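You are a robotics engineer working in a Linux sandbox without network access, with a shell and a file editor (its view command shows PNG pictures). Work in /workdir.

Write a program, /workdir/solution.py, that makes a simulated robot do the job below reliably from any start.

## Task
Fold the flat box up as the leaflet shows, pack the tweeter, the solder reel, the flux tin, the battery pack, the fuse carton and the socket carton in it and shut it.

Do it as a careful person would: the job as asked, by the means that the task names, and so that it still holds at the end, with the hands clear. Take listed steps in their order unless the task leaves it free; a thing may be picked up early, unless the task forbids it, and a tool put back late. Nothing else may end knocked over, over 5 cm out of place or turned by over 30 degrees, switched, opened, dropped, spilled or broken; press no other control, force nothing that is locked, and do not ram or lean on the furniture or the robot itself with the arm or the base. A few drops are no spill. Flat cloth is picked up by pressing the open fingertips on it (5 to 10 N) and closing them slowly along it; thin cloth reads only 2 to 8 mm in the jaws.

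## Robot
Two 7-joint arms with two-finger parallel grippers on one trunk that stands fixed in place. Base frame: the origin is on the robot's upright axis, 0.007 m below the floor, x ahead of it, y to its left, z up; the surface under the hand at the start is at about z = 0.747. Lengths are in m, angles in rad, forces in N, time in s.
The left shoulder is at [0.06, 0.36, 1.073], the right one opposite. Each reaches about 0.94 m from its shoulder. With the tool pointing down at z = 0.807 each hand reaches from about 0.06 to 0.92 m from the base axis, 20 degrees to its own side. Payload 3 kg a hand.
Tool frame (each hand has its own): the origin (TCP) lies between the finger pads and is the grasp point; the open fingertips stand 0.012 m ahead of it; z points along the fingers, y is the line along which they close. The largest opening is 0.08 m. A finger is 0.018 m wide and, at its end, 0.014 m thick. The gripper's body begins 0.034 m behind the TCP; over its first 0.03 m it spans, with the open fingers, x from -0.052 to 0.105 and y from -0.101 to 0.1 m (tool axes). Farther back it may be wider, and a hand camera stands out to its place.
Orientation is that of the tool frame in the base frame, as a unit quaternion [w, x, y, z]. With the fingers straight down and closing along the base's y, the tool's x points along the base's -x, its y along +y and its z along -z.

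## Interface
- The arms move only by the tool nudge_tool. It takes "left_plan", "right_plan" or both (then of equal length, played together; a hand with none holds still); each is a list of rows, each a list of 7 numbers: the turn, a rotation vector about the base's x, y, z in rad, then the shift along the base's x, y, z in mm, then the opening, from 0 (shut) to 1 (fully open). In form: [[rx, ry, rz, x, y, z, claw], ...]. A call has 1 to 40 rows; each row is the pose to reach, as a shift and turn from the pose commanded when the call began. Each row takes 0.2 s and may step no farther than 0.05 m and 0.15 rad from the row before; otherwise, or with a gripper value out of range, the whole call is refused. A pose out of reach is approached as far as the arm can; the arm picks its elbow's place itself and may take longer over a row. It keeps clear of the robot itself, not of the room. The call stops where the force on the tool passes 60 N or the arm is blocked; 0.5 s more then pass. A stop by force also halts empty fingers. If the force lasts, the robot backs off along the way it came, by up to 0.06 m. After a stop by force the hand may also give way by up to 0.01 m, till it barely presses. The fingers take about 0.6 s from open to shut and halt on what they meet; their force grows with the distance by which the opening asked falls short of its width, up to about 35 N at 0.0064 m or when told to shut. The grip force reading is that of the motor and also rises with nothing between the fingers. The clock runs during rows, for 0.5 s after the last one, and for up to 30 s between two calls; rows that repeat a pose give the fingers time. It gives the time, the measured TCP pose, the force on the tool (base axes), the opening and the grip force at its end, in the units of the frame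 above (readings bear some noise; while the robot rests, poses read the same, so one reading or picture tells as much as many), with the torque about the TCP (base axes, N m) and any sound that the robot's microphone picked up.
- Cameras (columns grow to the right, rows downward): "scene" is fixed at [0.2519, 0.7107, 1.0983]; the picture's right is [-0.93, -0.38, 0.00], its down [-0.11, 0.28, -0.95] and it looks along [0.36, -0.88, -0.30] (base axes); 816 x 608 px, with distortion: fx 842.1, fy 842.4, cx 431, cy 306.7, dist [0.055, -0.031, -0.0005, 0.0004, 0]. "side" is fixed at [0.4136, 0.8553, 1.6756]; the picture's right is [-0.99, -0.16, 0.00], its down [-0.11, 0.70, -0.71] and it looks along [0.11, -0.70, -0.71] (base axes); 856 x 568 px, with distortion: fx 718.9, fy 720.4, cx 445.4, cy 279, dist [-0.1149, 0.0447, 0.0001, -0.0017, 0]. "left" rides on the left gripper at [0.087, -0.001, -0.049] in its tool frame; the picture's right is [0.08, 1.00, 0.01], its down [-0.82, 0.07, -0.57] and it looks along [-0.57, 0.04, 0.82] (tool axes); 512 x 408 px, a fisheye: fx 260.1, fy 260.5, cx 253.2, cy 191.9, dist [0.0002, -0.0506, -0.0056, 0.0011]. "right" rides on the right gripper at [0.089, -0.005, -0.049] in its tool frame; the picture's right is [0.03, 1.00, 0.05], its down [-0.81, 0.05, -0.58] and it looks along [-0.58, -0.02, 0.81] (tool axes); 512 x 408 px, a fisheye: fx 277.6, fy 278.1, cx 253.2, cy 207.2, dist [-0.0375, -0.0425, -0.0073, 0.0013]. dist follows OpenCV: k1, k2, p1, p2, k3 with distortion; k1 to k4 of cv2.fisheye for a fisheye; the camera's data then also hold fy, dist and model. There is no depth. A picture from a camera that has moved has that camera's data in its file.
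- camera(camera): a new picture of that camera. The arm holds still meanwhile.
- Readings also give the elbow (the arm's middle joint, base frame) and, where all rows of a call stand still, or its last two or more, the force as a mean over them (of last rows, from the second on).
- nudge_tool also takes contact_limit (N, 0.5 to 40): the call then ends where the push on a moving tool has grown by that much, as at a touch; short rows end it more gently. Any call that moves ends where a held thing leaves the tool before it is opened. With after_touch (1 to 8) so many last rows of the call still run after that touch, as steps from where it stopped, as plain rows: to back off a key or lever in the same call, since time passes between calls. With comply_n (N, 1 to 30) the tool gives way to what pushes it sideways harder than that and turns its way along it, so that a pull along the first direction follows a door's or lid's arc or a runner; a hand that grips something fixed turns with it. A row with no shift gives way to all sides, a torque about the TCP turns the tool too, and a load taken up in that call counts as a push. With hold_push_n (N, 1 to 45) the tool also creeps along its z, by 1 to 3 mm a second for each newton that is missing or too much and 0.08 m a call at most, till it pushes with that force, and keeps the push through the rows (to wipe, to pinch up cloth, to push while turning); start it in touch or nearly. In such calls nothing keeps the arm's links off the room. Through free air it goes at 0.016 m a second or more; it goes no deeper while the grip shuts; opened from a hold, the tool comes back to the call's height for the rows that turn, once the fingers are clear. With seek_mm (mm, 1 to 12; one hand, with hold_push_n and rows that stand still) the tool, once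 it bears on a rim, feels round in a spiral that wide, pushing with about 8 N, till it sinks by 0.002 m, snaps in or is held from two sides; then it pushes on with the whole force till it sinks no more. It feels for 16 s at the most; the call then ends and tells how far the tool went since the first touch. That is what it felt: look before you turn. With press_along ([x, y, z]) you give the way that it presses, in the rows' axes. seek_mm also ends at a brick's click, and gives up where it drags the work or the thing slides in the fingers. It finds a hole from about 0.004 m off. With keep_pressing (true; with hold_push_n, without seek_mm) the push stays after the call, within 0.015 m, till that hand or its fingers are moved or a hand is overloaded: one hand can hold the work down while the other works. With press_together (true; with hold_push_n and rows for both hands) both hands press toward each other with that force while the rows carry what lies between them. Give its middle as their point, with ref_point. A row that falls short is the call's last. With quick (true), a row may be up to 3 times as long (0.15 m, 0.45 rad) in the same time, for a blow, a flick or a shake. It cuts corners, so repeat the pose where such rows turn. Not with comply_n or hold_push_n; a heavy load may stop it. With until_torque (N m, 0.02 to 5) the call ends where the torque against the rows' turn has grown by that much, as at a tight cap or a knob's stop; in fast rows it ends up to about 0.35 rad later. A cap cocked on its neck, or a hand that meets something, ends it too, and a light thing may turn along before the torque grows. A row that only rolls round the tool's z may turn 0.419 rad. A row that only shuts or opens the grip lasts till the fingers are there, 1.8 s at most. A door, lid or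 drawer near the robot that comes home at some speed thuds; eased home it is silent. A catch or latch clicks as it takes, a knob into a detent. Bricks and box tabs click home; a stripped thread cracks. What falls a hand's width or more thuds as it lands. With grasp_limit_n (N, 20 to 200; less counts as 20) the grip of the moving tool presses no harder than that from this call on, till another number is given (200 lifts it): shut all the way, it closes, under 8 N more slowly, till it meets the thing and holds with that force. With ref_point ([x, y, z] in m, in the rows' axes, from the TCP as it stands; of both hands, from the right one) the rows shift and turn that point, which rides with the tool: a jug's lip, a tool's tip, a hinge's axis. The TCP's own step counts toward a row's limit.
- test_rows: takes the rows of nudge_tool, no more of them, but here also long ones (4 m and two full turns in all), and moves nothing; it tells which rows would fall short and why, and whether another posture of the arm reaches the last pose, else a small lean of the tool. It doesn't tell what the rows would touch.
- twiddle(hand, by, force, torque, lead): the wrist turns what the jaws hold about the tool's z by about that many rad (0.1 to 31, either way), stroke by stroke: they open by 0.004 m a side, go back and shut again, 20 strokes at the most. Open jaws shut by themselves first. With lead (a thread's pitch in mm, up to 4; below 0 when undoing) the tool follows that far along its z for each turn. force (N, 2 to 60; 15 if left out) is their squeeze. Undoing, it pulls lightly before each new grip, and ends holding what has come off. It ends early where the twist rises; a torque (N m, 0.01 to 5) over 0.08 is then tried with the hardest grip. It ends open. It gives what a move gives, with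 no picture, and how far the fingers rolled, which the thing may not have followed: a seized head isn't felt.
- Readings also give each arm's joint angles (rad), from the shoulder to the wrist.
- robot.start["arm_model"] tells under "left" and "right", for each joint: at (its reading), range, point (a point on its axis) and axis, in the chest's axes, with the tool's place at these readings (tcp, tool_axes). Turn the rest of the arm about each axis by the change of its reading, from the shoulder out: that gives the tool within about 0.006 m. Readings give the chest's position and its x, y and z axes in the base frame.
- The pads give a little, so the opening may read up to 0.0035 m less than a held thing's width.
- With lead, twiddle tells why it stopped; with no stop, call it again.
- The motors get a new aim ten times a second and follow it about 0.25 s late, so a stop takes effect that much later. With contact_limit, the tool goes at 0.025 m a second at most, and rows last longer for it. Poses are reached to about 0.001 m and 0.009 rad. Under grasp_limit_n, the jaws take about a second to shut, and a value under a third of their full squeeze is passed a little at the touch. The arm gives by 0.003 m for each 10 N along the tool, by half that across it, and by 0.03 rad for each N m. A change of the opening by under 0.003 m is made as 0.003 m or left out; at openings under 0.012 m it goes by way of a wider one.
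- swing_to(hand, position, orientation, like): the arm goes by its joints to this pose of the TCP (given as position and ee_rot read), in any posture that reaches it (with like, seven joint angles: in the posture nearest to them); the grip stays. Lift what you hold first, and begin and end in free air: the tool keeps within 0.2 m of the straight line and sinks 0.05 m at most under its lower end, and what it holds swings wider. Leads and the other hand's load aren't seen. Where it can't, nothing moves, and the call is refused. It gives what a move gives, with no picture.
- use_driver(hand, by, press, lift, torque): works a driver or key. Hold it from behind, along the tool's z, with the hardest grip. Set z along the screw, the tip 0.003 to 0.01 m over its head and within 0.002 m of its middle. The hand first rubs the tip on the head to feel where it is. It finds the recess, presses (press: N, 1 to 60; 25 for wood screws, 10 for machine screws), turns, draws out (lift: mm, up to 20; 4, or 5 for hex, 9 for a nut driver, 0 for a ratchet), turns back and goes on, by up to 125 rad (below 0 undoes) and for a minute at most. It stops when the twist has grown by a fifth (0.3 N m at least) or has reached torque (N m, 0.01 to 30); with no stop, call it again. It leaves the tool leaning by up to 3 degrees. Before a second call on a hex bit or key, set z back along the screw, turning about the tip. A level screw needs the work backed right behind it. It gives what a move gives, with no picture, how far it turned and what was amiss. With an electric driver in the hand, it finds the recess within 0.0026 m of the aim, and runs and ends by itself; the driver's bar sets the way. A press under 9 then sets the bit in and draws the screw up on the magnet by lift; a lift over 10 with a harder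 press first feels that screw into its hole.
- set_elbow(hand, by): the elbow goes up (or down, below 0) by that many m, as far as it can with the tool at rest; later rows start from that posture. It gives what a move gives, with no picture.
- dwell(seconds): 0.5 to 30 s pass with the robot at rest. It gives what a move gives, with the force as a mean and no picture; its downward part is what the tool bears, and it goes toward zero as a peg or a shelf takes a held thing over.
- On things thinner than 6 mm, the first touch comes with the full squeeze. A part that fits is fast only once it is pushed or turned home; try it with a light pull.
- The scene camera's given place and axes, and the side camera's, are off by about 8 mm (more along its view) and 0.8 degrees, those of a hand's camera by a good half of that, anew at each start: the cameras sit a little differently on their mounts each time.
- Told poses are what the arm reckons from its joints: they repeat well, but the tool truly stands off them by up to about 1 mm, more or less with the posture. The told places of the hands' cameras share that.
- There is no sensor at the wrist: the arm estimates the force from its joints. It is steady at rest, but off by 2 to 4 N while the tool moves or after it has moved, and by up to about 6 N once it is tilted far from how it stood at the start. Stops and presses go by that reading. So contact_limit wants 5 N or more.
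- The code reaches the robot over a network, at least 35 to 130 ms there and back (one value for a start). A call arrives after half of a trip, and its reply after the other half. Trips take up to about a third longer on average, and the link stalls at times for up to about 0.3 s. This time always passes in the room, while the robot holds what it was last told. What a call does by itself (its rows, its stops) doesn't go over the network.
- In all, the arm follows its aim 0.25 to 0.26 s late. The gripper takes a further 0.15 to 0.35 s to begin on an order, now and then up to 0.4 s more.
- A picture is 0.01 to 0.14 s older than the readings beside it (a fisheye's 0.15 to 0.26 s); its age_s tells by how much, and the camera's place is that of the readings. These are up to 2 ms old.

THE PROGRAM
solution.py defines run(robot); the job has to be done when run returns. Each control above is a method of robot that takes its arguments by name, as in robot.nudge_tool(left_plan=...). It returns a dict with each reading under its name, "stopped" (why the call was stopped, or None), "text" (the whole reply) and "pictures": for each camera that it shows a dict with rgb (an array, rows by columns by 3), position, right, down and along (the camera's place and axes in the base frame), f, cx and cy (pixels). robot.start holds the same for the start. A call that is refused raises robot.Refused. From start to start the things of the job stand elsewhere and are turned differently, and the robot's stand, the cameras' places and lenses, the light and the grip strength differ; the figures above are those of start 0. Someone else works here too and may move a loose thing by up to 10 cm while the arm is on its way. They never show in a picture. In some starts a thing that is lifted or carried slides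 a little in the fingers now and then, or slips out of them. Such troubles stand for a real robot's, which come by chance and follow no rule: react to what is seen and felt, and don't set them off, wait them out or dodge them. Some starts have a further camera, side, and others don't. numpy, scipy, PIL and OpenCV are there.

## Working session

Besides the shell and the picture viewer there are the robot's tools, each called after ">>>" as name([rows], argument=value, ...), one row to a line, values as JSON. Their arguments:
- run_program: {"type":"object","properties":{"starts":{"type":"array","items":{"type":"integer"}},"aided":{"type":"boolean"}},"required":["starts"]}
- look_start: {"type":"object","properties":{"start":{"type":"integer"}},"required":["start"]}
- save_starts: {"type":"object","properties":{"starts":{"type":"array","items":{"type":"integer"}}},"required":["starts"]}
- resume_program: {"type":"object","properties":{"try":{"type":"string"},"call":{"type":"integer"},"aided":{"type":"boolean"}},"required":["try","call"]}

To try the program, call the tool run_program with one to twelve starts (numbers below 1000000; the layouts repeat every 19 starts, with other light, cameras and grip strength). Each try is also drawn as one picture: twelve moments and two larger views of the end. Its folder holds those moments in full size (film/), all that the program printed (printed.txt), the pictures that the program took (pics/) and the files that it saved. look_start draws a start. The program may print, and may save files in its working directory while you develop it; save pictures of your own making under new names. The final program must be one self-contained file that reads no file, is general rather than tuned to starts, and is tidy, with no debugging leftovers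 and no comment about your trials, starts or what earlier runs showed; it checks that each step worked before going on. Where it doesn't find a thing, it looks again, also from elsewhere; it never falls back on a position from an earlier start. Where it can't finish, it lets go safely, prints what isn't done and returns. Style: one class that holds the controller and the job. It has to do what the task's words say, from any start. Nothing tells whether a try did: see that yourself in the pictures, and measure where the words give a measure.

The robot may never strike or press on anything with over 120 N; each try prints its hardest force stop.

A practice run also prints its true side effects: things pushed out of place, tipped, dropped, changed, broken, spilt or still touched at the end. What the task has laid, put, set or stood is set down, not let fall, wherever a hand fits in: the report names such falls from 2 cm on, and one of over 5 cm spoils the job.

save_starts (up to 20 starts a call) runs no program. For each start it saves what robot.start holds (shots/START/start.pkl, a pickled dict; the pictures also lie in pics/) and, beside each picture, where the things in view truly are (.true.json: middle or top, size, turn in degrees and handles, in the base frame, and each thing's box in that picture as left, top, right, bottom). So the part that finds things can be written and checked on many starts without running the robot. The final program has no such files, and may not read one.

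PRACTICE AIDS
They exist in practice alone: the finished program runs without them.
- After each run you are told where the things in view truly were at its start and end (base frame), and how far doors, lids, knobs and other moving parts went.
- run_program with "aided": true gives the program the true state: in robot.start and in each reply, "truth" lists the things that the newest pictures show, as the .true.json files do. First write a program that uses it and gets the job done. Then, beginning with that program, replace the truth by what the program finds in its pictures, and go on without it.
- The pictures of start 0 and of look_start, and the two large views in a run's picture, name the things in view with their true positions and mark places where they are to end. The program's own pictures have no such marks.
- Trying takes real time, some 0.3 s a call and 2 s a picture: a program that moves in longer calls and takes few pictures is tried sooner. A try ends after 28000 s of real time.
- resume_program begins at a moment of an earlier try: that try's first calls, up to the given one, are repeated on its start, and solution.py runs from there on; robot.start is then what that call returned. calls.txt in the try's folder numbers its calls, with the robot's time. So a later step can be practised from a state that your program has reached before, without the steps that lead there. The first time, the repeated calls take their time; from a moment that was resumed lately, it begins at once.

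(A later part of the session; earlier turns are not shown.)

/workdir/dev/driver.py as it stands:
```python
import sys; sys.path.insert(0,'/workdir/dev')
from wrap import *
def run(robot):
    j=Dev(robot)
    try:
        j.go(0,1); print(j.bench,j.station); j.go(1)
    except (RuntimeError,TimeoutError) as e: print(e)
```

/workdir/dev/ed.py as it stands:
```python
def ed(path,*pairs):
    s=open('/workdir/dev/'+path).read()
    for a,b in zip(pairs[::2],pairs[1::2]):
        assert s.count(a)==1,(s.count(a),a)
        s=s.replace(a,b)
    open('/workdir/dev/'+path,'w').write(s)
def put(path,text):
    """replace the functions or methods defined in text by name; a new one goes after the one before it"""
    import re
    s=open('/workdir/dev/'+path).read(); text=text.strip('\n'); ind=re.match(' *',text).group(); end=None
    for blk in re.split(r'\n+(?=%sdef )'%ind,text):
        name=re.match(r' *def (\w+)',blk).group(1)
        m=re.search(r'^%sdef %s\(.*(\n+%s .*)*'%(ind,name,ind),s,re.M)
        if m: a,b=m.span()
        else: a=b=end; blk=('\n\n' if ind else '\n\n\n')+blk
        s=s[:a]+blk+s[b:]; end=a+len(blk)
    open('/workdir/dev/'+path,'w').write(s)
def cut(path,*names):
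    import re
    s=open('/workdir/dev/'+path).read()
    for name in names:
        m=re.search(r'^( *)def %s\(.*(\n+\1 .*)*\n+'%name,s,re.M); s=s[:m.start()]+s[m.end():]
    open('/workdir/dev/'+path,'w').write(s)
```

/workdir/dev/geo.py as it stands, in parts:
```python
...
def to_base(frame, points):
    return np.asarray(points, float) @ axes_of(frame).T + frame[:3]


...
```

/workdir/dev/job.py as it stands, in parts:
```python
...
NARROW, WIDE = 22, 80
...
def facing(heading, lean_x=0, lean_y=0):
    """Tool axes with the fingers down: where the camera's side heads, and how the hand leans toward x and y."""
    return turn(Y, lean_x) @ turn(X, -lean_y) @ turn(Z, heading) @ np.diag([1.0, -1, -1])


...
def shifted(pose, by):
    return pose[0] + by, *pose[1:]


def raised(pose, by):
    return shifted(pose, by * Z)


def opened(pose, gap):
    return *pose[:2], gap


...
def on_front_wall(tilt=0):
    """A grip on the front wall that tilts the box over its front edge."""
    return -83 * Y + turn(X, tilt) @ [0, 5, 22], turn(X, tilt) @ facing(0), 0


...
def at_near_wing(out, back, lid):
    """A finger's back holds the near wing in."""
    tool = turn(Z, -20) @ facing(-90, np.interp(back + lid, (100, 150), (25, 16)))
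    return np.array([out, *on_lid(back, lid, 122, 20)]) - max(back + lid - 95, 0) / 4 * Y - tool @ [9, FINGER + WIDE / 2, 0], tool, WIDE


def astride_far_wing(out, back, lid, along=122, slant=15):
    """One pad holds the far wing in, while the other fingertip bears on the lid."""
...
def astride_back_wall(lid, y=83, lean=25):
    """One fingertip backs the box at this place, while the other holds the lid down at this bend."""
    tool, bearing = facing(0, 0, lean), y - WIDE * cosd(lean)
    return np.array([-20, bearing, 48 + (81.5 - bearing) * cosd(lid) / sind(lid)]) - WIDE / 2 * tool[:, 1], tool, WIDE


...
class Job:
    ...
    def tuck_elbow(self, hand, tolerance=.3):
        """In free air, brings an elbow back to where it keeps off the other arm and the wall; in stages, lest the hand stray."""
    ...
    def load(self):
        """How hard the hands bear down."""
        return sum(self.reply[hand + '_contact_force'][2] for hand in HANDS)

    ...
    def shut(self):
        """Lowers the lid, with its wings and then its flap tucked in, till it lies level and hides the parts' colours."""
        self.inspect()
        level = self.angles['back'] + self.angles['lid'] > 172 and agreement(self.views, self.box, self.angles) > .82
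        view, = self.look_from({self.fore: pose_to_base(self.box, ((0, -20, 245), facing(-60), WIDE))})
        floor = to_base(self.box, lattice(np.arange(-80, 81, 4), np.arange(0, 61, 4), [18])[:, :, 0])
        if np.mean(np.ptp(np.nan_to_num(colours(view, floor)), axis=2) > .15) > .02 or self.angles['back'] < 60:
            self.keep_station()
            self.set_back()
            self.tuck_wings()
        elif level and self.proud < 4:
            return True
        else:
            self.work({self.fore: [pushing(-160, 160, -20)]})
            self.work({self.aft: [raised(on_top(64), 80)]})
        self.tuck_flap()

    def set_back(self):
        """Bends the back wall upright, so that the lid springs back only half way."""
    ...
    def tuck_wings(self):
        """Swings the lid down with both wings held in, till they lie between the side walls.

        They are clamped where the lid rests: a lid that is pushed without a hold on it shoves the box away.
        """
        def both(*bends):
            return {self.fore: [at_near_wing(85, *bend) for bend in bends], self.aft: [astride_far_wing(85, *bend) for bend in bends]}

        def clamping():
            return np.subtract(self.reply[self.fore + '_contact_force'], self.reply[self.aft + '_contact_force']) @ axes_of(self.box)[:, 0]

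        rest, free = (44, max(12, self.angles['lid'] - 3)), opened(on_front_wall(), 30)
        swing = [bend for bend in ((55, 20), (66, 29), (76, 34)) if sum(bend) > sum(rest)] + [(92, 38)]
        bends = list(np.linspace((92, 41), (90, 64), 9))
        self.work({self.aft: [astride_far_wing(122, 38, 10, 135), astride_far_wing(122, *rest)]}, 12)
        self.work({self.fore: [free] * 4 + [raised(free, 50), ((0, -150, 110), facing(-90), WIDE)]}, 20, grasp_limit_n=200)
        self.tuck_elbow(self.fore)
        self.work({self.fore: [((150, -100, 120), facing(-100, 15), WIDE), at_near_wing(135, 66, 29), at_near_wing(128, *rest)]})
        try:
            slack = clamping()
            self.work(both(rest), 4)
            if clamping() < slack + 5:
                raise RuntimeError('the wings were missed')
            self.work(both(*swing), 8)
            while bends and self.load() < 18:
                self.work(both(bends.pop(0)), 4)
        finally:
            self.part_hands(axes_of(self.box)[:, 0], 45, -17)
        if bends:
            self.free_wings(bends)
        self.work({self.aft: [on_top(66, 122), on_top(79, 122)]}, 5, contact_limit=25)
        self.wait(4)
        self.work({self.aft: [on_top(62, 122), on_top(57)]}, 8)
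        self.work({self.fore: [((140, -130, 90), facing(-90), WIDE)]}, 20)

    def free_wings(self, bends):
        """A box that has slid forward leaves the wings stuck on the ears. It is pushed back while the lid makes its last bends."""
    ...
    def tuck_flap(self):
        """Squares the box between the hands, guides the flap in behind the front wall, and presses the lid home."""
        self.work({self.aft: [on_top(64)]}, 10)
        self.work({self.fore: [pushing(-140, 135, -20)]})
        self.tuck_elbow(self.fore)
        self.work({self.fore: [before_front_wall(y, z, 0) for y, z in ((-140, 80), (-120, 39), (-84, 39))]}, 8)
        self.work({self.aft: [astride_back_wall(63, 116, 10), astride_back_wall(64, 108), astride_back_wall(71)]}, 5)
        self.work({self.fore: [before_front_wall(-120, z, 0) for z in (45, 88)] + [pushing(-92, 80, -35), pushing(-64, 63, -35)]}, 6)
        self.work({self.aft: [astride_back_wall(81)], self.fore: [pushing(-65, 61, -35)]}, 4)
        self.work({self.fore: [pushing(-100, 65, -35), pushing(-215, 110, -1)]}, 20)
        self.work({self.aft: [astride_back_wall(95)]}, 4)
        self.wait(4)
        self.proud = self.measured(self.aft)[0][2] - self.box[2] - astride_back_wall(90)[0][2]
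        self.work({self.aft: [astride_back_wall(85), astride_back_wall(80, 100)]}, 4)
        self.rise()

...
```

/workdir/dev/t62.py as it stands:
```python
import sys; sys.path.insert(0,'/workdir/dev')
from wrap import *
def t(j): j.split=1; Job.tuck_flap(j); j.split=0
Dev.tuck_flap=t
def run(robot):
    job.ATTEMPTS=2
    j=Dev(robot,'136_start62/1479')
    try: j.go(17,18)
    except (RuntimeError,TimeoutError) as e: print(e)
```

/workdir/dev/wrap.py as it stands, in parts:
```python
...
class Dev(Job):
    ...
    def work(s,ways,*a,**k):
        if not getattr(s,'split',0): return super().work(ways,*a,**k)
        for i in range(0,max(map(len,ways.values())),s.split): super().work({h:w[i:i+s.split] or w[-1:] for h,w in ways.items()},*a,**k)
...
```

```bash
cd /workdir/dev; cut -c1-220 ../runs/142_start62/rep.txt; ./F 142_start62 1520 1590 | grep -v free_wings | sed 's/tuck_wings/tw/; s/tuck_flap/tf/'| cut -c1-130
```

```text
1628 2804s #17 0.00 b[125. 76. 1.] y-26 to=85/89 li=65/60 fl=62/64 w-=2/1 ba=20/53 w+=-25/38
1534 tw:966 r[-65 -29 72] f[1 -1 3] b[-1 -8 1] y16 li=76 w-=6
1535 tw:967 b[-1 -8 1] y16
1536 tw:968 r[-65 45 78] f[0 -3 -1] b[6 -8 1] y17 li=69 w-=23 ba=76 be-=91
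1537 tw:969 l[140 -130 90] f[1 -1 0] b[6 -8 1] y17 be+=92
1538 tf:982 r[-64 42 72] f[2 0 0] b[5 -8 1] y17 li=75
1539 tf:983 l[0 -148 132] f[2 1 -1] b[5 -7 1] y17 ba=78
1542 tf:985 l[0 -148 76] f[1 1 0] b[4 -5 1] y17 li=73 ba=80
1543 tf:985 l[0 -128 35] f[2 2 0] b[4 -5 1] y17
1544 tf:985 l[-1 -93 35] f[1 -2 -2] b[10 14 1] y13 li=76 w-=15 ba=81
1545 tf:986 r[-20 76 64] f[-1 -2 0] b[2 16 1] y9 li=79
1546 tf:986 r[-20 72 54] f[0 0 1] b[3 14 1] y9
1547 tf:986 r[-20 48 56] f[-1 7 -1] b[-2 -3 1]
1548 tf:987 l[0 -128 41] f[2 1 0] b[-2 -5 1]
1549 tf:987 l[0 -128 84] f[2 1 -1] b[-2 -5 1]
1550 tf:987 l[0 -100 75] f[1 1 -1] b[-2 -6 1]
1551 tf:987 l[0 -72 58] f[2 -1 1] b[-2 -5 1] fl=106
1552 tf:988 l[0 -74 56] f[2 -2 0] r[-20 47 46] f[1 3 4] b[-3 -5 1] li=88 fl=104
1553 tf:989 l[1 -107 60] f[2 2 -1] b[-3 -6 1] fl=83
1554 tf:989 l[1 -224 110] f[0 1 -1] b[-3 -6 1] w-=3 ba=80
1555 tf:990 r[-21 44 32] f[0 -3 14] b[-3 -5 1] li=97 fl=81 w-=-21
1556 tf:991 r[-21 44 31] f[-1 -4 11] b[-3 -5 1] w-=-25 ba=82 be-=93 be+=94
1557 tf:993 r[-20 47 38] f[0 -1 -2] b[-2 -3 1] li=93 fl=83 w-=-13 be-=91 be+=92
1558 tf:993 r[-20 64 41] f[0 -2 -2] b[-2 11 1] y-1 fl=81 w-=-8 ba=79
1559 rise:279 l[0 -225 110] f[0 1 0] r[-20 64 110] f[0 1 -4] b[0 -25 1] y2 li=65 fl=65 w-=-6 ba=60 w+=-4
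1570 hover:265 l[0 -78 95] f[2 0 1] g30 b[1 0 1] y-1 li=58 ba=50
1575 grip_front_wall:732 l[0 -78 22] f[1 0 1] g10 b[1 1 1]
1576 hover:265 r[-69 273 182] f[1 -2 -3] b[1 1 1]
1577 hover:265 r[-90 307 124] f[1 0 -3] b[1 1 1]
1578 hover:265 r[-100 323 96] f[0 0 -2] b[1 1 1]
1581 set_back:930 l[-1 -78 22] f[3 0 9] g10 b[0 1 1]
1582 set_back:932 l[-1 -78 22] f[2 0 10] g10 r[-100 164 164] f[0 -1 -4] b[-1 1 1]
1583 set_back:932 l[-2 -78 22] f[2 0 10] g10 r[-100 30 171] f[-1 0 -1] b[-1 1 1] li=64 ba=56
1584 set_back:933 l[-2 -78 22] f[2 0 9] g10 b[-1 1 1]
1585 set_back:934 l[-2 -78 22] f[2 -1 10] g10 r[-100 189 151] f[0 -1 -1] b[-1 1 1] ba=5
1586 set_back:934 l[-1 -79 22] f[2 -3 10] g10 r[-100 235 116] f[-1 4 6] b[-1 0 1] li=47 fl=87 ba=0
1587 tw:950 l[0 -77 22] f[3 0 10] g10 r[-86 92 152] f[-1 1 0] b[5 1 1] y-4 li=100 fl=77
1588 tw:951 l[0 -150 110] f[1 1 1] b[6 1 1] y-4 ba=1
1590 tw:953 l[177 62 126] f[1 0 0] b[6 2 1] y-4
```

```bash
cd /workdir/dev; ./F 142_start62 1506 1533 | sed 's/tuck_wings/tw/; s/free_wings/fw/'| cut -c1-140 | head -20; echo; ./F 141_start62 1508 1520 | sed 's/tuck_wings/tw/'| cut -c1-140 | head -8; for r in 135_start25 135_start46 135_start84 135_start62; do echo $r; grep tuck_wings ../runs/$r/log.txt | sed -n 4,5p | sed 's/tuck_wings/tw/' | cut -c1-150; done
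```

```text
1506 set_back:934 l[-2 -77 22] f[1 -1 10] g10 r[-100 176 157] f[0 -2 -2] b[1 2 1] li=12 ba=53
1507 set_back:934 l[-2 -77 22] f[1 -2 10] g10 r[-100 233 113] f[0 -1 2] b[1 2 1] li=9 ba=35
1508 tw:950 l[-2 -77 22] f[1 -1 10] g10 r[-86 182 134] f[0 -1 -3] b[1 2 1] ba=46
1509 tw:951 l[-1 -150 110] f[2 0 0] b[2 1 1]
1511 tw:953 l[177 157 122] f[1 0 0] b[2 1 1]
1512 tw:956 l[136 158 123] f[9 0 2] g79 r[-52 183 135] f[-11 0 -4] b[9 -1 1] y1 w-=88 w+=118
1513 tw:959 l[137 -32 110] f[9 -2 0] g79 r[-52 4 139] f[-5 2 2] b[4 -29 1] y3 li=64 w-=95 ba=60 w+=106 be-=99
1514 tw:961 l[137 -37 106] f[9 -1 2] g79 r[-52 -1 136] f[-5 4 8] b[3 -29 1] y4 ba=63 be-=116 be+=102
1515 tw:961 l[137 -41 103] f[10 -3 3] g79 r[-52 -4 133] f[-7 1 10] b[3 -28 1] y4 ba=65 be-=131 be+=112
1516 tw:961 l[137 -44 100] f[9 -6 6] g79 r[-52 -6 129] f[-9 1 12] b[3 -28 1] y4 w-=98 be-=145 s-=91 s+=90 be+=121
1517 part_hands:285 l[180 -44 96] f[2 0 -2] r[-65 -8 121] f[2 -1 -2] b[7 -48 1] y12 li=50 w-=55 ba=72 w+=65 be-=91 s-=89
1518 fw:973 l[40 -158 55] f[2 1 0] b[7 -47 1] y12
1519 fw:975 l[40 -138 34] f[2 1 -1] b[7 -40 1] y12 ba=75
1520 fw:977 r[-64 -11 117] f[1 -1 -1] b[7 -40 1] y12 ba=77
1521 fw:977 r[-65 -14 112] f[1 -2 -1] b[7 -40 1] y12 ba=79
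1522 fw:977 r[-64 -17 107] f[1 1 -1] b[7 -40 1] y12 ba=82
1523 fw:977 r[-65 -19 103] f[0 -1 2] b[7 -40 1] y12 ba=84
1524 fw:977 r[-64 -21 98] f[0 -1 2] b[7 -40 1] y12 ba=86
1525 fw:977 r[-64 -23 93] f[0 -2 1] b[7 -40 1] y12 li=52 w-=48
1526 fw:975 l[40 -134 34] f[2 -2 0] b[6 -36 1] y12 w-=45 ba=89

1508 tw:951 l[-1 -77 22] f[1 1 9] g10 r[-86 182 134] f[0 0 -2] b[1 1 1] ba=45
1509 tw:952 l[0 -150 110] f[2 1 0] b[2 0 1]
1511 tw:954 l[177 157 122] f[1 0 1] b[2 0 1]
1512 tw:957 l[137 158 123] f[9 -1 -1] g79 r[-51 183 134] f[-9 2 -3] b[6 -1 1] w-=93 w+=114
1513 tw:960 l[137 -31 109] f[9 0 -1] g79 r[-51 4 138] f[-7 2 4] b[2 -21 1] y1 li=56 w-=101 ba=69 w+=104
1514 tw:962 l[137 -36 105] f[9 0 -1] g79 r[-52 1 133] f[-7 0 4] b[1 -20 1] y1 li=58 ba=71
1515 tw:962 l[138 -40 102] f[8 -3 0] g79 r[-52 -3 131] f[-7 2 5] b[0 -19 1] y2 w+=102 be-=98
1516 tw:962 l[138 -44 99] f[10 -2 4] g79 r[-53 -7 128] f[-7 3 8] b[0 -18 1] y2 ba=73 be-=108 s-=90
135_start25
1373 2481s tw:952 l[137 158 123] f[10 -5 3] g79 r[-52 182 135] f[-10 3 -3] g80 b[2 2 1] y-0 w-=97 w+=110
1374 2487s tw:955 l[138 -32 109] f[11 -5 3] g79 r[-52 5 136] f[-10 4 4] g80 b[-1 -6 1] y-2 w-=106 li=40 ba=87 w+=100
135_start46
1861 3474s tw:952 l[138 159 123] f[14 -2 -2] g79 r[-53 184 135] f[-12 1 -0] g80 b[7 2 1] y-0 w+=119 w-=81
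1862 3480s tw:955 l[138 -31 110] f[10 -4 -3] g79 r[-52 5 138] f[-6 3 4] g80 b[ 2 -9 2] y3 w+=104 li=47 ba=80 w-=96
135_start84
1539 3023s tw:952 l[137 158 123] f[ 8 -3 3] g79 r[-51 183 134] f[-6 1 -4] g80 b[6 2 1] y1 w+=114 w-=95
1540 3029s tw:955 l[138 -32 110] f[ 9 -4 2] g78 r[-52 5 137] f[-7 2 1] g80 b[ 1 -9 1] y1 w+=102 li=41 ba=86 w-=104
135_start62
1294 2191s tw:949 l[177 157 122] f[ 1 0 -2] g80 b[1 1 1] y0
1295 2194s tw:952 l[137 158 123] f[ 8 -1 -0] g79 r[-52 184 135] f[-9 2 -4] g80 b[7 1 1] y0 w-=88 w+=115
```

```bash
cd /workdir/dev; cat > ../solution.py <<'EOF'
import sys; sys.path.insert(0,'/workdir/dev')
from wrap import *
def run(robot):
    self=j=Dev(robot,'136_start62/1479')
    j.set_back()
    def both(back,lid,dy=0):
        return {self.fore: [shifted(at_near_wing(85,back,lid),dy*Y)], self.aft: [shifted(astride_far_wing(85,back,lid),dy*Y)]}
    rest, free = (44, 12), opened(on_front_wall(), 30)
    self.work({self.aft: [astride_far_wing(122, 38, 10, 135), astride_far_wing(122, *rest)]}, 12)
    self.work({self.fore: [free] * 4 + [raised(free, 50), ((0, -150, 110), facing(-90), WIDE)]}, 20, grasp_limit_n=200)
    self.tuck_elbow(self.fore)
    self.work({self.fore: [((150, -100, 120), facing(-100, 15), WIDE), at_near_wing(135, 66, 29), at_near_wing(128, *rest)]})
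    self.work(both(*rest),4)
    for b in [(50,16),(55,20),(61,25),(66,29),(71,32),(76,34),(76,34,-15),(82,36,-15),(82,36,-30),(88,37,-30),(92,38,-30),(92,38,-45),(92,43,-45),(92,48,-45),(91,54,-45),(90,60,-45)]:
        self.work(both(*b),8)
EOF
```

```text
(no output)
```

>>> resume_program(try="136_start62", call=1479, aided=true)

```text
start 62: the program ran to its end; ended at 2600 s after 41 calls; force stops 0; side effects: spares lid is still touched; spares right dust is still touched; spares left dust is still touched; picture: runs/143_start62/film.png
truly, at the start (base frame, m): flat box middle [0.532, 0.061, 0.736], turned -176.0 degrees; tweeter middle [0.587, 0.359, 0.745], turned 160.0 degrees; flat box inside top [0.532, 0.059, 0.738], turned -176.0 degrees; solder reel middle [0.679, -0.215, 0.745], turned 140.0 degrees; flux tin middle [0.504, 0.292, 0.744], turned -41.0 degrees; battery pack middle [0.394, -0.275, 0.742], turned -67.0 degrees; fuse carton middle [0.61, 0.291, 0.744], turned -178.0 degrees; socket carton middle [0.552, -0.312, 0.744], turned 127.0 degrees; flat box inner wall middle [0.521, 0.216, 0.736], turned to 0.0 degrees (shut 90.0, open 0.0); flat box wall top middle [0.523, 0.191, 0.736], turned to -0.0 degrees (shut 90.0, open 0.0); flat box front wall middle [0.525, 0.165, 0.736], turned to -0.0 degrees (shut 90.0, open 0.0); flat box left front ear middle [0.643, 0.176, 0.736], turned to -0.0 degrees (shut 90.0, open 0.0); flat box lid middle [0.546, -0.142, 0.736], turned to 0.0 degrees (shut 90.0, open 0.0); flat box lid flap middle [0.553, -0.236, 0.736], turned to 0.0 degrees (shut 90.0, open 0.0); flat box left lid wing middle [0.655, -0.137, 0.736], turned to 0.0 degrees (shut 90.0, open 0.0); flat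 box back wall middle [0.539, -0.043, 0.736], turned to -0.0 degrees (shut 90.0, open 0.0)
truly, at the end (base frame, m): flat box middle [0.528, 0.069, 0.739], turned -176.0 degrees; tweeter middle [0.533, 0.028, 0.751], turned -177.0 degrees; flat box inside top [0.528, 0.067, 0.74], turned -176.0 degrees; solder reel middle [0.58, 0.036, 0.749], turned 93.0 degrees; flux tin middle [0.482, 0.027, 0.751], turned 5.0 degrees; battery pack middle [0.525, 0.092, 0.748], turned 3.0 degrees; fuse carton middle [0.469, 0.088, 0.751], turned -177.0 degrees; socket carton middle [0.574, -0.355, 0.744], turned -180.0 degrees; flat box left lid wing middle [0.619, 0.071, 0.808], turned to 99.2 degrees (shut 90.0, open 0.0); flat box lid flap middle [0.527, 0.134, 0.852], turned to 65.0 degrees (shut 90.0, open 0.0); flat box lid middle [0.531, 0.054, 0.823], turned to 58.4 degrees (shut 90.0, open 0.0); flat box right lid wing middle [0.44, 0.059, 0.812], turned to 94.6 degrees (shut 90.0, open 0.0); flat box left side middle [0.625, 0.075, 0.759], turned to 89.1 degrees (shut 90.0, open 0.0); flat box right side middle [0.432, 0.063, 0.764], turned to 89.1 degrees (shut 90.0, open 0.0); flat box wall top middle [0.525, 0.147, 0.784], turned to 85.9 degrees (shut 90.0, open 0.0); flat box front wall middle [0.524, 0.151, 0.761], turned to 89.4 degrees (shut 90.0, open 0.0)
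truly, parts that move: flat box inner wall turns from 90 (shut) to 0 (open) degrees: 0 at the start, 0 to 93.9 on the way, 93.1 at the end; flat box wall top turns from 90 (shut) to 0 (open) degrees: -0 at the start, -0 to 86.8 on the way, 85.9 at the end; flat box front wall turns from 90 (shut) to 0 (open) degrees: -0 at the start, -0 to 89.6 on the way, 89.4 at the end; flat box left front ear turns from 90 (shut) to 0 (open) degrees: -0 at the start, -0 to -0 on the way, -0 at the end; flat box lid turns from 90 (shut) to 0 (open) degrees: 0 at the start, 0 to 58.4 on the way, 58.4 at the end; flat box lid flap turns from 90 (shut) to 0 (open) degrees: 0 at the start, 0 to 65 on the way, 65 at the end; flat box left lid wing turns from 90 (shut) to 0 (open) degrees: 0 at the start, 0 to 99.7 on the way, 99.2 at the end; flat box back wall turns from 90 (shut) to 0 (open) degrees: -0 at the start, -0 to 73.8 on the way, 73.8 at the end
```

```bash
cd /workdir/dev; tail -18 ../runs/143_start62/log.txt | cut -d' ' -f4- | sed 's/ g7.//g' | cut -c1-140
```

```text
l[177 158 123] f[ 1 0 -1] g80 b[2 1 1] y0
l[136 158 123] f[10 -1 -0] r[-51 183 134] f[-10 -1 -4] g80 b[ 9 -1 1] y1 w-=91 w+=118
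l[136 135 135] f[ 8 -0 1] r[-51 161 148] f[-8 2 -6] g80 b[ 7 -4 2] y1 li=12 w-=94 ba=52
l[136 112 140] f[10 -1 2] r[-51 140 156] f[-8 3 -6] g80 b[ 6 -10 2] y1 t1 li=15 ba=55 w+=116
l[135 85 144] f[ 8 -1 6] g80 r[-51 114 162] f[-8 4 -4] g80 b[ 8 -14 1] y2 li=21 ba=59
l[135 62 143] f[ 8 -0 6] g80 r[-51 90 164] f[-8 1 -5] g80 b[ 8 -17 1] y2 li=28 ba=60
l[136 40 138] f[ 8 -0 4] g80 r[-51 69 162] f[-6 1 0] g80 b[ 7 -18 1] y2 li=36 w-=96 w+=114
l[135 21 134] f[7 1 2] g80 r[-51 52 159] f[-7 -1 -1] g80 b[ 6 -17 1] y2 li=41 ba=64
l[136 5 133] f[ 9 -1 1] r[-51 36 158] f[-4 0 -2] g80 b[ 5 -18 1] y2 li=35 ba=74
l[136 -16 125] f[8 2 0] r[-52 17 152] f[-8 0 -0] g80 b[ 4 -17 1] y2 ba=80 w+=109
l[136 -31 125] f[ 8 0 -1] r[-51 3 152] f[-6 1 0] g80 b[ 3 -28 1] y2 li=34 w-=98 ba=83
l[137 -50 117] f[ 7 -2 0] r[-52 -14 144] f[-8 2 1] g80 b[ 2 -29 1] y2 ba=89 w+=106
l[137 -61 109] f[ 9 -2 -0] r[-52 -24 138] f[-7 3 3] g80 b[ 1 -30 1] y2 li=38
l[137 -76 109] f[ 8 -0 -3] r[-52 -40 138] f[-6 4 1] g80 b[ 1 -45 1] y2 w+=104
l[138 -85 102] f[ 9 -3 -3] r[-52 -47 130] f[-8 2 3] g80 b[ 0 -44 1] y3 li=43 w-=100 ba=90
l[138 -92 94] f[11 -3 -3] r[-53 -53 123] f[-8 2 6] g80 b[ -1 -43 2] y3 li=48 w+=100
l[138 -98 84] f[11 -3 -2] r[-53 -58 114] f[-10 2 6] g80 b[ -1 -40 2] y3 t1 li=53 w+=97
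l[ 139 -103 75] f[11 -5 -2] r[-53 -61 105] f[-10 5 8] g80 b[ 0 -38 4] y4 t1 li=58 w+=95
```

```bash
cd /workdir/dev; for r in ../runs/132_* ../runs/135_*; do echo $(basename $r) fw=$(grep -c free_wings $r/log.txt) $(grep -B1 -m1 "part_hands.*l\[1[78]" $r/log.txt | head -1 | cut -d' ' -f4- | cut -c1-110); done; python - <<'EOF'
import pickle,glob
seen={}
for f in sorted(glob.glob('/workdir/runs/1[0-3]*_start*/rep.txt')):
    l=open(f).read().split('\n'); l=[x for x in l if '#0 ' in x]
    if l:
        s=int(f.split('start')[1].split('/')[0])
        if s%19 in seen: continue
        D=pickle.load(open(f.replace('rep.txt',l[0].split()[0]+'.pkl'),'rb')); seen[s%19]=D['fore'][0]
print(sorted(seen.items()))
EOF
```

```text
132_start31 fw=0 l[140 -61 67] f[14 -5 -3] g79 r[-54 -21 98] f[-16 5 6] g80 b[-2 -1 4] y3 t1 li=64 w+=94
132_start56 fw=0 l[140 -62 67] f[11 -4 -2] g78 r[-53 -21 97] f[-12 3 5] g80 b[3 4 6] y10 t3 fl=78 li=62
132_start58 fw=0 l[140 -63 65] f[11 -5 -0] g78 r[-53 -21 98] f[-13 4 9] g80 b[-2 -3 1] y3 li=68 w+=92
132_start62 fw=0 l[136 -61 67] f[ 2 -0 -1] g80 r[-47 -22 92] f[ 1 0 -1] g80 b[ 32 -271 1] y16 ba=30
132_start63 fw=0
132_start64 fw=0 l[140 -63 67] f[12 -6 -4] g78 r[-53 -20 98] f[-11 5 8] g80 b[-1 -2 2] y2 t1 li=66 w+=93
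132_start67 fw=0 l[139 -63 67] f[10 -4 -2] g77 r[-54 -20 97] f[-12 3 6] g80 b[-1 -2 3] y2 t1 li=66 w+=93 ba=85
132_start71 fw=0 l[140 -62 66] f[12 -2 1] g78 r[-53 -20 97] f[-10 2 6] g80 b[-1 -1 3] y2 t1 li=64
132_start72 fw=0 l[140 -63 67] f[12 -7 -3] g78 r[-53 -19 97] f[-12 9 8] g80 b[-1 -2 2] y1 li=66 ba=85
132_start73 fw=0 l[139 -63 67] f[10 -5 -0] g78 r[-53 -20 97] f[-10 4 5] g80 b[-1 -1 3] y2 t1 li=65 w+=93 ba=86
132_start74 fw=0 l[140 -63 67] f[ 12 -10 -2] g78 r[-54 -19 97] f[-13 9 7] g80 b[-1 -3 3] y1 t1 li=66
132_start76 fw=0 l[140 -63 67] f[11 -6 -0] g78 r[-53 -19 97] f[-9 8 7] g80 b[-2 -3 2] y1 t1 li=67
135_start25 fw=0 l[139 -64 65] f[ 13 -10 1] g78 r[-53 -20 96] f[-14 8 7] g80 b[-2 1 1] y-3 li=64
135_start46 fw=0 l[140 -62 66] f[12 -6 -6] g78 r[-54 -20 98] f[-11 4 9] g80 b[-0 -0 4] y4 t2 w+=93 li=69
135_start62 fw=14 l[138 -52 91] f[11 -3 6] g78 r[-53 -13 121] f[-7 2 13] g80 b[ -1 -15 1] y4 w+=100
135_start84 fw=0 l[140 -62 66] f[11 -7 -3] g78 r[-54 -20 97] f[-11 6 6] g80 b[-2 2 2] y1 w+=92 li=61
[(0, 'l'), (1, 'l'), (2, 'l'), (3, 'l'), (4, 'l'), (5, 'l'), (6, 'l'), (7, 'l'), (8, 'l'), (9, 'l'), (10, 'l'), (11, 'l'), (12, 'l'), (13, 'r'), (14, 'l'), (15, 'l'), (16, 'l'), (17, 'l'), (18, 'l')]
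```

```bash
cd /workdir/dev; cp job.py job_ctx17a.py; python - <<'EOF'
from ed import *
ed('job.py',"""            return {self.fore: [at_near_wing(85, *bend) for bend in bends], self.aft: [astride_far_wing(85, *bend) for bend in bends]}
""","""            return {hand: [shifted(pose(85, *bend), np.interp(sum(bend), (95, 118), (0, -24)) * Y) for bend in bends]
                    for hand, pose in ((self.fore, at_near_wing), (self.aft, astride_far_wing))}
""",
"""        They are clamped where the lid rests: a lid that is pushed without a hold on it shoves the box away.
""","""        They are clamped where the lid rests, and led so far forward that the back wall stands even if the box slides along.
""",
"((55, 20), (66, 29), (76, 34))","((55, 20), (66, 29), (76, 34), (82, 36))",
"""        bends = list(np.linspace((92, 41), (90, 64), 9))
""","",
"""            while bends and self.load() < 18:
                self.work(both(bends.pop(0)), 4)
""","""            for bend in np.linspace((92, 41), (90, 64), 9):
                if self.load() < 18:
                    self.work(both(bend), 4)
""",
"""        if bends:
            self.free_wings(bends)
""","""        self.box = np.r_[to_base(self.box, -18 * Y), self.box[3]]
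""",
"astride_back_wall(63, 116, 10), astride_back_wall(64, 108)","astride_back_wall(63, 120, 10), astride_back_wall(64, 113)")
cut('job.py','free_wings')
EOF
cp t62.py ../solution.py
```

```text
(no output)
```

>>> resume_program(try="136_start62", call=1479, aided=true)

```text
start 62: the program ran to its end; ended at 2671 s after 78 calls; force stops 0; side effects: none; picture: runs/144_start62/film.png
truly, at the start (base frame, m): flat box middle [0.532, 0.061, 0.736], turned -176.0 degrees; tweeter middle [0.587, 0.359, 0.745], turned 160.0 degrees; flat box inside top [0.532, 0.059, 0.738], turned -176.0 degrees; solder reel middle [0.679, -0.215, 0.745], turned 140.0 degrees; flux tin middle [0.504, 0.292, 0.744], turned -41.0 degrees; battery pack middle [0.394, -0.275, 0.742], turned -67.0 degrees; fuse carton middle [0.61, 0.291, 0.744], turned -178.0 degrees; socket carton middle [0.552, -0.312, 0.744], turned 127.0 degrees; flat box inner wall middle [0.521, 0.216, 0.736], turned to 0.0 degrees (shut 90.0, open 0.0); flat box wall top middle [0.523, 0.191, 0.736], turned to -0.0 degrees (shut 90.0, open 0.0); flat box front wall middle [0.525, 0.165, 0.736], turned to -0.0 degrees (shut 90.0, open 0.0); flat box left front ear middle [0.643, 0.176, 0.736], turned to -0.0 degrees (shut 90.0, open 0.0); flat box lid middle [0.546, -0.142, 0.736], turned to 0.0 degrees (shut 90.0, open 0.0); flat box lid flap middle [0.553, -0.236, 0.736], turned to 0.0 degrees (shut 90.0, open 0.0); flat box left lid wing middle [0.655, -0.137, 0.736], turned to 0.0 degrees (shut 90.0, open 0.0); flat box back wall middle [0.539, -0.043, 0.736], turned to -0.0 degrees (shut 90.0, open 0.0)
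truly, at the end (base frame, m): flat box middle [0.556, 0.049, 0.736], turned 180.0 degrees; tweeter middle [0.557, 0.005, 0.748], turned 179.0 degrees; flat box inside top [0.556, 0.048, 0.738], turned 180.0 degrees; solder reel middle [0.605, 0.01, 0.748], turned 89.0 degrees; flux tin middle [0.506, 0.008, 0.747], turned 1.0 degrees; battery pack middle [0.554, 0.069, 0.745], turned -1.0 degrees; socket carton middle [0.574, -0.355, 0.744], turned -180.0 degrees; flat box lid middle [0.556, 0.042, 0.778], turned to 95.1 degrees (shut 90.0, open 0.0); flat box wall top middle [0.557, 0.128, 0.781], turned to 85.8 degrees (shut 90.0, open 0.0); flat box inner wall middle [0.557, 0.124, 0.76], turned to 93.2 degrees (shut 90.0, open 0.0); flat box lid flap middle [0.557, 0.12, 0.756], turned to 84.6 degrees (shut 90.0, open 0.0); flat box front wall middle [0.557, 0.131, 0.759], turned to 89.4 degrees (shut 90.0, open 0.0); flat box left lid wing middle [0.649, 0.044, 0.76], turned to 87.6 degrees (shut 90.0, open 0.0); flat box right lid wing middle [0.464, 0.045, 0.76], turned to 87.6 degrees (shut 90.0, open 0.0); flat box left side middle [0.653, 0.049, 0.759], turned to 89.6 degrees (shut 90.0, open 0.0); flat box right side middle [0.46, 0.05, 0.759], turned to 89.6 degrees (shut 90.0, open 0.0)
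truly, parts that move: flat box inner wall turns from 90 (shut) to 0 (open) degrees: 0 at the start, 0 to 94 on the way, 93.2 at the end; flat box wall top turns from 90 (shut) to 0 (open) degrees: -0 at the start, -0 to 86.7 on the way, 85.8 at the end; flat box front wall turns from 90 (shut) to 0 (open) degrees: -0 at the start, -0 to 89.6 on the way, 89.4 at the end; flat box left front ear turns from 90 (shut) to 0 (open) degrees: -0 at the start, -0 to -0 on the way, -0 at the end; flat box lid turns from 90 (shut) to 0 (open) degrees: 0 at the start, 0 to 95.1 on the way, 95.1 at the end; flat box lid flap turns from 90 (shut) to 0 (open) degrees: 0 at the start, 0 to 109.8 on the way, 84.6 at the end; flat box left lid wing turns from 90 (shut) to 0 (open) degrees: 0 at the start, 0 to 100.4 on the way, 87.6 at the end; flat box back wall turns from 90 (shut) to 0 (open) degrees: -0 at the start, -0 to 90.5 on the way, 87.4 at the end
```

```bash
cd /workdir/dev; cut -c1-220 ../runs/144_start62/rep.txt; ./F 144_start62 1512 1560 | sed 's/tuck_wings/tw/; s/tuck_flap/tf/; s/ g7.//g'| cut -c1-130 | awk 'NR<4||NR>9'
```

```text
1557 2670s #17 0.00 b[1. 2. 1.] y-0 li=95/99 fl=85/90 w-=88/87 ba=87/83 w+=88/87 be+=90/90
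1512 tw:956 l[137 158 123] f[11 -2 1] r[-52 183 134] f[-9 1 -5] b[4 0 1] w-=91 w+=116
1513 tw:959 l[137 -55 109] f[9 -3 -1] r[-52 -18 137] f[-6 3 3] b[1 -24 1] y2 li=38 w-=100 ba=90 w+=104
1514 tw:962 l[138 -61 105] f[8 -1 -1] r[-52 -23 134] f[-6 3 5] b[1 -24 1] y2 li=40
1521 tw:962 l[139 -84 72] f[14 -6 -1] r[-53 -42 102] f[-10 3 5] b[1 -17 4] y3 t2 li=60
1522 tw:962 l[139 -86 67] f[13 -6 -2] r[-53 -44 97] f[-9 3 4] b[1 -16 5] y3 t2 li=63 w+=93
1523 part_hands:285 l[181 -85 67] f[0 1 0] r[-64 -47 92] f[4 -4 -1] b[-8 -19 1] y2 w-=87 w+=87
1524 tw:966 r[-65 -29 72] f[0 0 1] b[-9 0 1] y2 li=78
1525 tw:967 b[-9 0 1] y2
1526 tw:968 r[-65 46 78] f[2 -3 -1] b[-9 3 1] y2 li=67 ba=83 be-=89
1527 tw:969 l[140 -130 90] f[1 1 1] b[-9 1 1] y2 be+=89
1528 tf:973 r[-64 42 73] f[-1 -1 2] b[-9 1 1] y2 li=71
1529 tf:974 l[0 -149 132] f[2 0 -2] b[-10 2 1] y2
1532 tf:976 l[-1 -148 76] f[2 2 0] b[-10 1 1] y2
1533 tf:976 l[0 -127 34] f[2 1 -1] b[-10 1 1] y2
1534 tf:976 l[0 -92 35] f[2 -1 -1] b[-10 1 1] y2
1535 tf:977 r[-20 80 62] f[-1 -1 -1] b[-26 9 1] y-3 ba=89
1536 tf:977 r[-20 76 52] f[0 0 -1] b[-27 7 1] y-3
1537 tf:977 r[-20 47 56] f[0 1 -1] b[-28 0 1]
1538 tf:978 l[0 -127 41] f[1 1 -1] b[-28 0 1]
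1539 tf:978 l[0 -128 83] f[2 1 -2] b[-28 0 1]
1540 tf:978 l[-1 -99 75] f[0 2 -2] b[-28 -1 1]
1541 tf:978 l[-1 -72 58] f[2 -1 -1] b[-29 1 1] fl=109
1542 tf:979 l[0 -73 56] f[2 -3 -2] r[-21 48 45] f[1 4 5] b[-29 0 1] li=80
1543 tf:980 l[-1 -107 60] f[1 2 0] b[-28 -2 1] li=84 fl=91 ba=86
1544 tf:980 l[0 -224 110] f[2 1 0] b[-28 -2 1]
1545 tf:981 r[-20 47 27] f[2 -1 4] b[-29 0 1] li=95
1546 tf:982 b[-29 0 1]
1547 tf:984 r[-20 47 37] f[0 -2 -5] b[-28 0 1]
1548 tf:984 r[-20 64 41] f[0 -1 -2] b[-28 0 1]
1549 rise:279 l[0 -224 110] f[2 1 0] r[-20 64 110] f[0 -3 -2] b[-28 0 1]
```

```bash
cd /workdir/dev; python - <<'EOF'
from ed import *
ed('job.py',"astride_back_wall(63, 120, 10), astride_back_wall(64, 113)","astride_back_wall(63, 124, 10), astride_back_wall(64, 117)",
"np.array([-20, bearing,","np.array([0, bearing,","astride_back_wall(95)","astride_back_wall(93)")
EOF
cp job.py job_ctx17b.py; cp driver.py ../solution.py; cat S
```

```text
#!/bin/bash
# short summary of runs
for d in /workdir/runs/$1*; do echo "== $(basename $d)"; sed 's/ b\[[^]]*\] y-\?[0-9]*//; s/stopped in row [0-9]* //; s/the force on the tool //; s/changed by as much.*/touch/; s/passed its limit at//; s/(the reading.*//; s/ hand)//; s/ [0-9]*s #/ #/' $d/rep.txt | tr -d "[]'" | tr -s ' ' | tr '\n' '|' | cut -c1-1500; echo; done
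```

>>> run_program(starts=[62,84,56,25,46,51,85,86,87,88,89,90], aided=true)

```text
start 62: the program ran to its end; ended at 3082 s after 1736 calls; force stops 1, the hardest at 66 N; side effects: none; picture: runs/145_start62/film.png
truly, at the start (base frame, m): flat box middle [0.532, 0.061, 0.736], turned -176.0 degrees; tweeter middle [0.587, 0.359, 0.745], turned 160.0 degrees; flat box inside top [0.532, 0.059, 0.738], turned -176.0 degrees; solder reel middle [0.679, -0.215, 0.745], turned 140.0 degrees; flux tin middle [0.504, 0.292, 0.744], turned -41.0 degrees; battery pack middle [0.394, -0.275, 0.742], turned -67.0 degrees; fuse carton middle [0.61, 0.291, 0.744], turned -178.0 degrees; socket carton middle [0.552, -0.312, 0.744], turned 127.0 degrees; flat box inner wall middle [0.521, 0.216, 0.736], turned to 0.0 degrees (shut 90.0, open 0.0); flat box wall top middle [0.523, 0.191, 0.736], turned to -0.0 degrees (shut 90.0, open 0.0); flat box front wall middle [0.525, 0.165, 0.736], turned to -0.0 degrees (shut 90.0, open 0.0); flat box left front ear middle [0.643, 0.176, 0.736], turned to -0.0 degrees (shut 90.0, open 0.0); flat box lid middle [0.546, -0.142, 0.736], turned to 0.0 degrees (shut 90.0, open 0.0); flat box lid flap middle [0.553, -0.236, 0.736], turned to 0.0 degrees (shut 90.0, open 0.0); flat box left lid wing middle [0.655, -0.137, 0.736], turned to 0.0 degrees (shut 90.0, open 0.0); flat box back wall middle [0.539, -0.043, 0.736], turned to -0.0 degrees (shut 90.0, open 0.0)
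truly, at the end (base frame, m): flat box middle [0.551, -0.005, 0.736], turned -177.0 degrees; tweeter middle [0.553, -0.051, 0.748], turned 163.0 degrees; flat box inside top [0.551, -0.007, 0.738], turned -177.0 degrees; solder reel middle [0.601, -0.037, 0.748], turned 90.0 degrees; flux tin middle [0.5, -0.044, 0.747], turned -6.0 degrees; battery pack middle [0.547, 0.014, 0.745], turned 3.0 degrees; fuse carton middle [0.49, 0.01, 0.747], turned -177.0 degrees; socket carton middle [0.606, 0.017, 0.747], turned -177.0 degrees; flat box lid middle [0.552, -0.025, 0.818], turned to 67.6 degrees (shut 90.0, open 0.0); flat box back wall middle [0.556, -0.089, 0.759], turned to 83.3 degrees (shut 90.0, open 0.0); flat box right lid wing middle [0.459, -0.02, 0.805], turned to 86.6 degrees (shut 90.0, open 0.0); flat box right back ear middle [0.484, -0.088, 0.759], turned to 89.0 degrees (shut 90.0, open 0.0); flat box left lid wing middle [0.644, -0.009, 0.805], turned to 86.5 degrees (shut 90.0, open 0.0); flat box lid flap middle [0.547, 0.059, 0.854], turned to 34.2 degrees (shut 90.0, open 0.0); flat box left back ear middle [0.627, -0.08, 0.759], turned to 89.0 degrees (shut 90.0, open 0.0); flat box right side middle [0.454, -0.011, 0.759], turned to 88.9 degrees (shut 90.0, open 0.0)
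truly, parts that move: flat box inner wall turns from 90 (shut) to 0 (open) degrees: 0 at the start, 0 to 109.1 on the way, 93.9 at the end; flat box wall top turns from 90 (shut) to 0 (open) degrees: -0 at the start, -0 to 98.3 on the way, 85.1 at the end; flat box front wall turns from 90 (shut) to 0 (open) degrees: -0 at the start, -0 to 94.6 on the way, 89.3 at the end; flat box left front ear turns from 90 (shut) to 0 (open) degrees: -0 at the start, -6.2 to 139.4 on the way, 89.6 at the end; flat box lid turns from 90 (shut) to 0 (open) degrees: 0 at the start, 0 to 90.9 on the way, 67.6 at the end; flat box lid flap turns from 90 (shut) to 0 (open) degrees: 0 at the start, 0 to 124.7 on the way, 34.2 at the end; flat box left lid wing turns from 90 (shut) to 0 (open) degrees: 0 at the start, 0 to 102.9 on the way, 86.5 at the end; flat box back wall turns from 90 (shut) to 0 (open) degrees: -0 at the start, -0.1 to 91.7 on the way, 83.3 at the end
[ 307.  -520.   734.8  180. ] [419.   30.  734.8 180. ]
Setback in shutting the lid: stopped in row 3 (right hand): the force on the tool passed its limit at 66 N (the readings are from after the stop); the commanded pose is now the measured one
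shutting the lid

start 84: the program ran to its end; ended at 2516 s after 1293 calls; force stops 0; side effects: none; picture: runs/145_start84/film.png
truly, at the start (base frame, m): flat box middle [0.703, -0.104, 0.742], turned 169.0 degrees; tweeter middle [0.631, 0.235, 0.752], turned 167.0 degrees; flat box inside top [0.703, -0.105, 0.744], turned 169.0 degrees; solder reel middle [0.512, -0.144, 0.75], turned -46.0 degrees; flux tin middle [0.809, 0.163, 0.75], turned -119.0 degrees; battery pack middle [0.541, 0.021, 0.749], turned 165.0 degrees; fuse carton middle [0.91, -0.404, 0.751], turned -100.0 degrees; socket carton middle [0.65, -0.462, 0.751], turned -39.0 degrees; flat box right front ear middle [0.606, 0.023, 0.742], turned to -0.0 degrees (shut 90.0, open 0.0); yellow jack plug middle [0.572, 0.372, 0.748], turned 165.0 degrees; flat box right lid wing middle [0.558, -0.287, 0.742], turned to 0.0 degrees (shut 90.0, open 0.0); flat box inner wall middle [0.732, 0.049, 0.742], turned to 0.0 degrees (shut 90.0, open 0.0); flat box wall top middle [0.727, 0.024, 0.742], turned to -0.0 degrees (shut 90.0, open 0.0); flat box front wall middle [0.722, -0.001, 0.742], turned to -0.0 degrees (shut 90.0, open 0.0); flat box lid flap middle [0.649, -0.397, 0.742], turned to 0.0 degrees (shut 90.0, open 0.0); flat box right side middle [0.586, -0.082, 0.742], turned to 0.0 degrees (shut 90.0, open 0.0)
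truly, at the end (base frame, m): flat box middle [0.575, 0.039, 0.742], turned 176.0 degrees; tweeter middle [0.57, -0.002, 0.755], turned 175.0 degrees; flat box inside top [0.575, 0.037, 0.744], turned 176.0 degrees; solder reel middle [0.619, 0.0, 0.753], turned -116.0 degrees; flux tin middle [0.521, 0.004, 0.753], turned -99.0 degrees; battery pack middle [0.572, 0.06, 0.752], turned 176.0 degrees; fuse carton middle [0.518, 0.066, 0.754], turned -5.0 degrees; socket carton middle [0.63, 0.058, 0.754], turned -4.0 degrees; flat box lid middle [0.574, 0.032, 0.785], turned to 94.5 degrees (shut 90.0, open 0.0); flat box wall top middle [0.581, 0.117, 0.788], turned to 86.8 degrees (shut 90.0, open 0.0); flat box inner wall middle [0.581, 0.113, 0.766], turned to 92.3 degrees (shut 90.0, open 0.0); flat box lid flap middle [0.58, 0.109, 0.764], turned to 85.2 degrees (shut 90.0, open 0.0); flat box front wall middle [0.581, 0.12, 0.765], turned to 89.4 degrees (shut 90.0, open 0.0); flat box right lid wing middle [0.482, 0.041, 0.768], turned to 87.6 degrees (shut 90.0, open 0.0); flat box right front ear middle [0.513, 0.122, 0.765], turned to 89.6 degrees (shut 90.0, open 0.0); flat box left front ear middle [0.649, 0.112, 0.765], turned to 89.6 degrees (shut 90.0, open 0.0)
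truly, parts that move: flat box right front ear turns from 90 (shut) to 0 (open) degrees: -0 at the start, -6.2 to 143.3 on the way, 89.6 at the end; flat box right lid wing turns from 90 (shut) to 0 (open) degrees: 0 at the start, 0 to 113.7 on the way, 87.6 at the end; flat box inner wall turns from 90 (shut) to 0 (open) degrees: 0 at the start, 0 to 104.8 on the way, 92.3 at the end; flat box wall top turns from 90 (shut) to 0 (open) degrees: -0 at the start, -0 to 98.4 on the way, 86.8 at the end; flat box front wall turns from 90 (shut) to 0 (open) degrees: -0 at the start, -0 to 93.9 on the way, 89.4 at the end; flat box lid flap turns from 90 (shut) to 0 (open) degrees: 0 at the start, 0 to 125.2 on the way, 85.2 at the end; flat box right side turns from 90 (shut) to 0 (open) degrees: 0 at the start, 0 to 140.2 on the way, 89.5 at the end; flat box right back ear turns from 90 (shut) to 0 (open) degrees: 0 at the start, -6.3 to 162.9 on the way, 89.4 at the end
[ 426.7 -641.5  741.3  176. ] [560.9  20.  741.3 176. ]

start 56: the program ran to its end; ended at 2292 s after 1211 calls; force stops 0; side effects: none; picture: runs/145_start56/film.png
truly, at the start (base frame, m): flat box middle [0.567, 0.058, 0.739], turned 137.0 degrees; tweeter middle [0.49, 0.313, 0.748], turned 67.0 degrees; flat box inside top [0.566, 0.057, 0.74], turned 137.0 degrees; solder reel middle [0.658, -0.327, 0.747], turned -33.0 degrees; flux tin middle [0.739, -0.335, 0.746], turned -22.0 degrees; battery pack middle [0.755, 0.306, 0.745], turned -126.0 degrees; fuse carton middle [0.659, 0.33, 0.746], turned 45.0 degrees; socket carton middle [0.495, -0.378, 0.748], turned 42.0 degrees; blue jack plug middle [0.565, 0.419, 0.744], turned 172.0 degrees; flat box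 right front ear middle [0.552, 0.217, 0.739], turned to -0.0 degrees (shut 90.0, open 0.0); flat box inner wall middle [0.673, 0.172, 0.739], turned to -0.0 degrees (shut 90.0, open 0.0); flat box wall top middle [0.656, 0.153, 0.739], turned to -0.0 degrees (shut 90.0, open 0.0); flat box front wall middle [0.638, 0.134, 0.739], turned to -0.0 degrees (shut 90.0, open 0.0); green jack plug middle [0.522, 0.509, 0.744], turned 177.0 degrees; flat box right side middle [0.48, 0.139, 0.739], turned to 0.0 degrees (shut 90.0, open 0.0); yellow jack plug middle [0.403, 0.431, 0.744], turned 157.0 degrees
truly, at the end (base frame, m): flat box middle [0.56, 0.051, 0.739], turned -175.0 degrees; tweeter middle [0.564, 0.01, 0.751], turned 82.0 degrees; flat box inside top [0.56, 0.049, 0.74], turned -175.0 degrees; solder reel middle [0.611, 0.018, 0.75], turned -61.0 degrees; flux tin middle [0.513, 0.007, 0.749], turned 17.0 degrees; battery pack middle [0.557, 0.072, 0.748], turned 4.0 degrees; fuse carton middle [0.5, 0.067, 0.749], turned 5.0 degrees; socket carton middle [0.612, 0.076, 0.751], turned 5.0 degrees; flat box lid middle [0.561, 0.044, 0.78], turned to 95.1 degrees (shut 90.0, open 0.0); flat box wall top middle [0.553, 0.129, 0.784], turned to 85.7 degrees (shut 90.0, open 0.0); flat box inner wall middle [0.553, 0.125, 0.762], turned to 93.4 degrees (shut 90.0, open 0.0); flat box lid flap middle [0.554, 0.121, 0.759], turned to 84.5 degrees (shut 90.0, open 0.0); flat box front wall middle [0.553, 0.132, 0.761], turned to 89.4 degrees (shut 90.0, open 0.0); flat box left front ear middle [0.621, 0.135, 0.761], turned to 89.6 degrees (shut 90.0, open 0.0); flat box right front ear middle [0.485, 0.123, 0.761], turned to 89.6 degrees (shut 90.0, open 0.0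); flat box left lid wing middle [0.653, 0.054, 0.763], turned to 87.6 degrees (shut 90.0, open 0.0)
truly, parts that move: flat box right front ear turns from 90 (shut) to 0 (open) degrees: -0 at the start, -4.6 to 141.8 on the way, 89.6 at the end; flat box inner wall turns from 90 (shut) to 0 (open) degrees: -0 at the start, -0 to 109.4 on the way, 93.4 at the end; flat box wall top turns from 90 (shut) to 0 (open) degrees: -0 at the start, -0 to 98.4 on the way, 85.7 at the end; flat box front wall turns from 90 (shut) to 0 (open) degrees: -0 at the start, -0 to 94 on the way, 89.4 at the end; flat box right side turns from 90 (shut) to 0 (open) degrees: 0 at the start, 0 to 139.3 on the way, 89.6 at the end; flat box left lid wing turns from 90 (shut) to 0 (open) degrees: 0 at the start, 0 to 106.7 on the way, 87.6 at the end; flat box left back ear turns from 90 (shut) to 0 (open) degrees: 0 at the start, -6.2 to 157.1 on the way, 89.4 at the end; flat box lid flap turns from 90 (shut) to 0 (open) degrees: 0 at the start, -0.3 to 123.9 on the way, 84.5 at the end
[ 460.3 -556.2  737.4  185. ] [509.   30.  737.4 185. ]
Setback in packing the battery pack: the battery pack was missed

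start 25: the program ran to its end; ended at 2561 s after 1402 calls; force stops 0; side effects: none; picture: runs/145_start25/film.png
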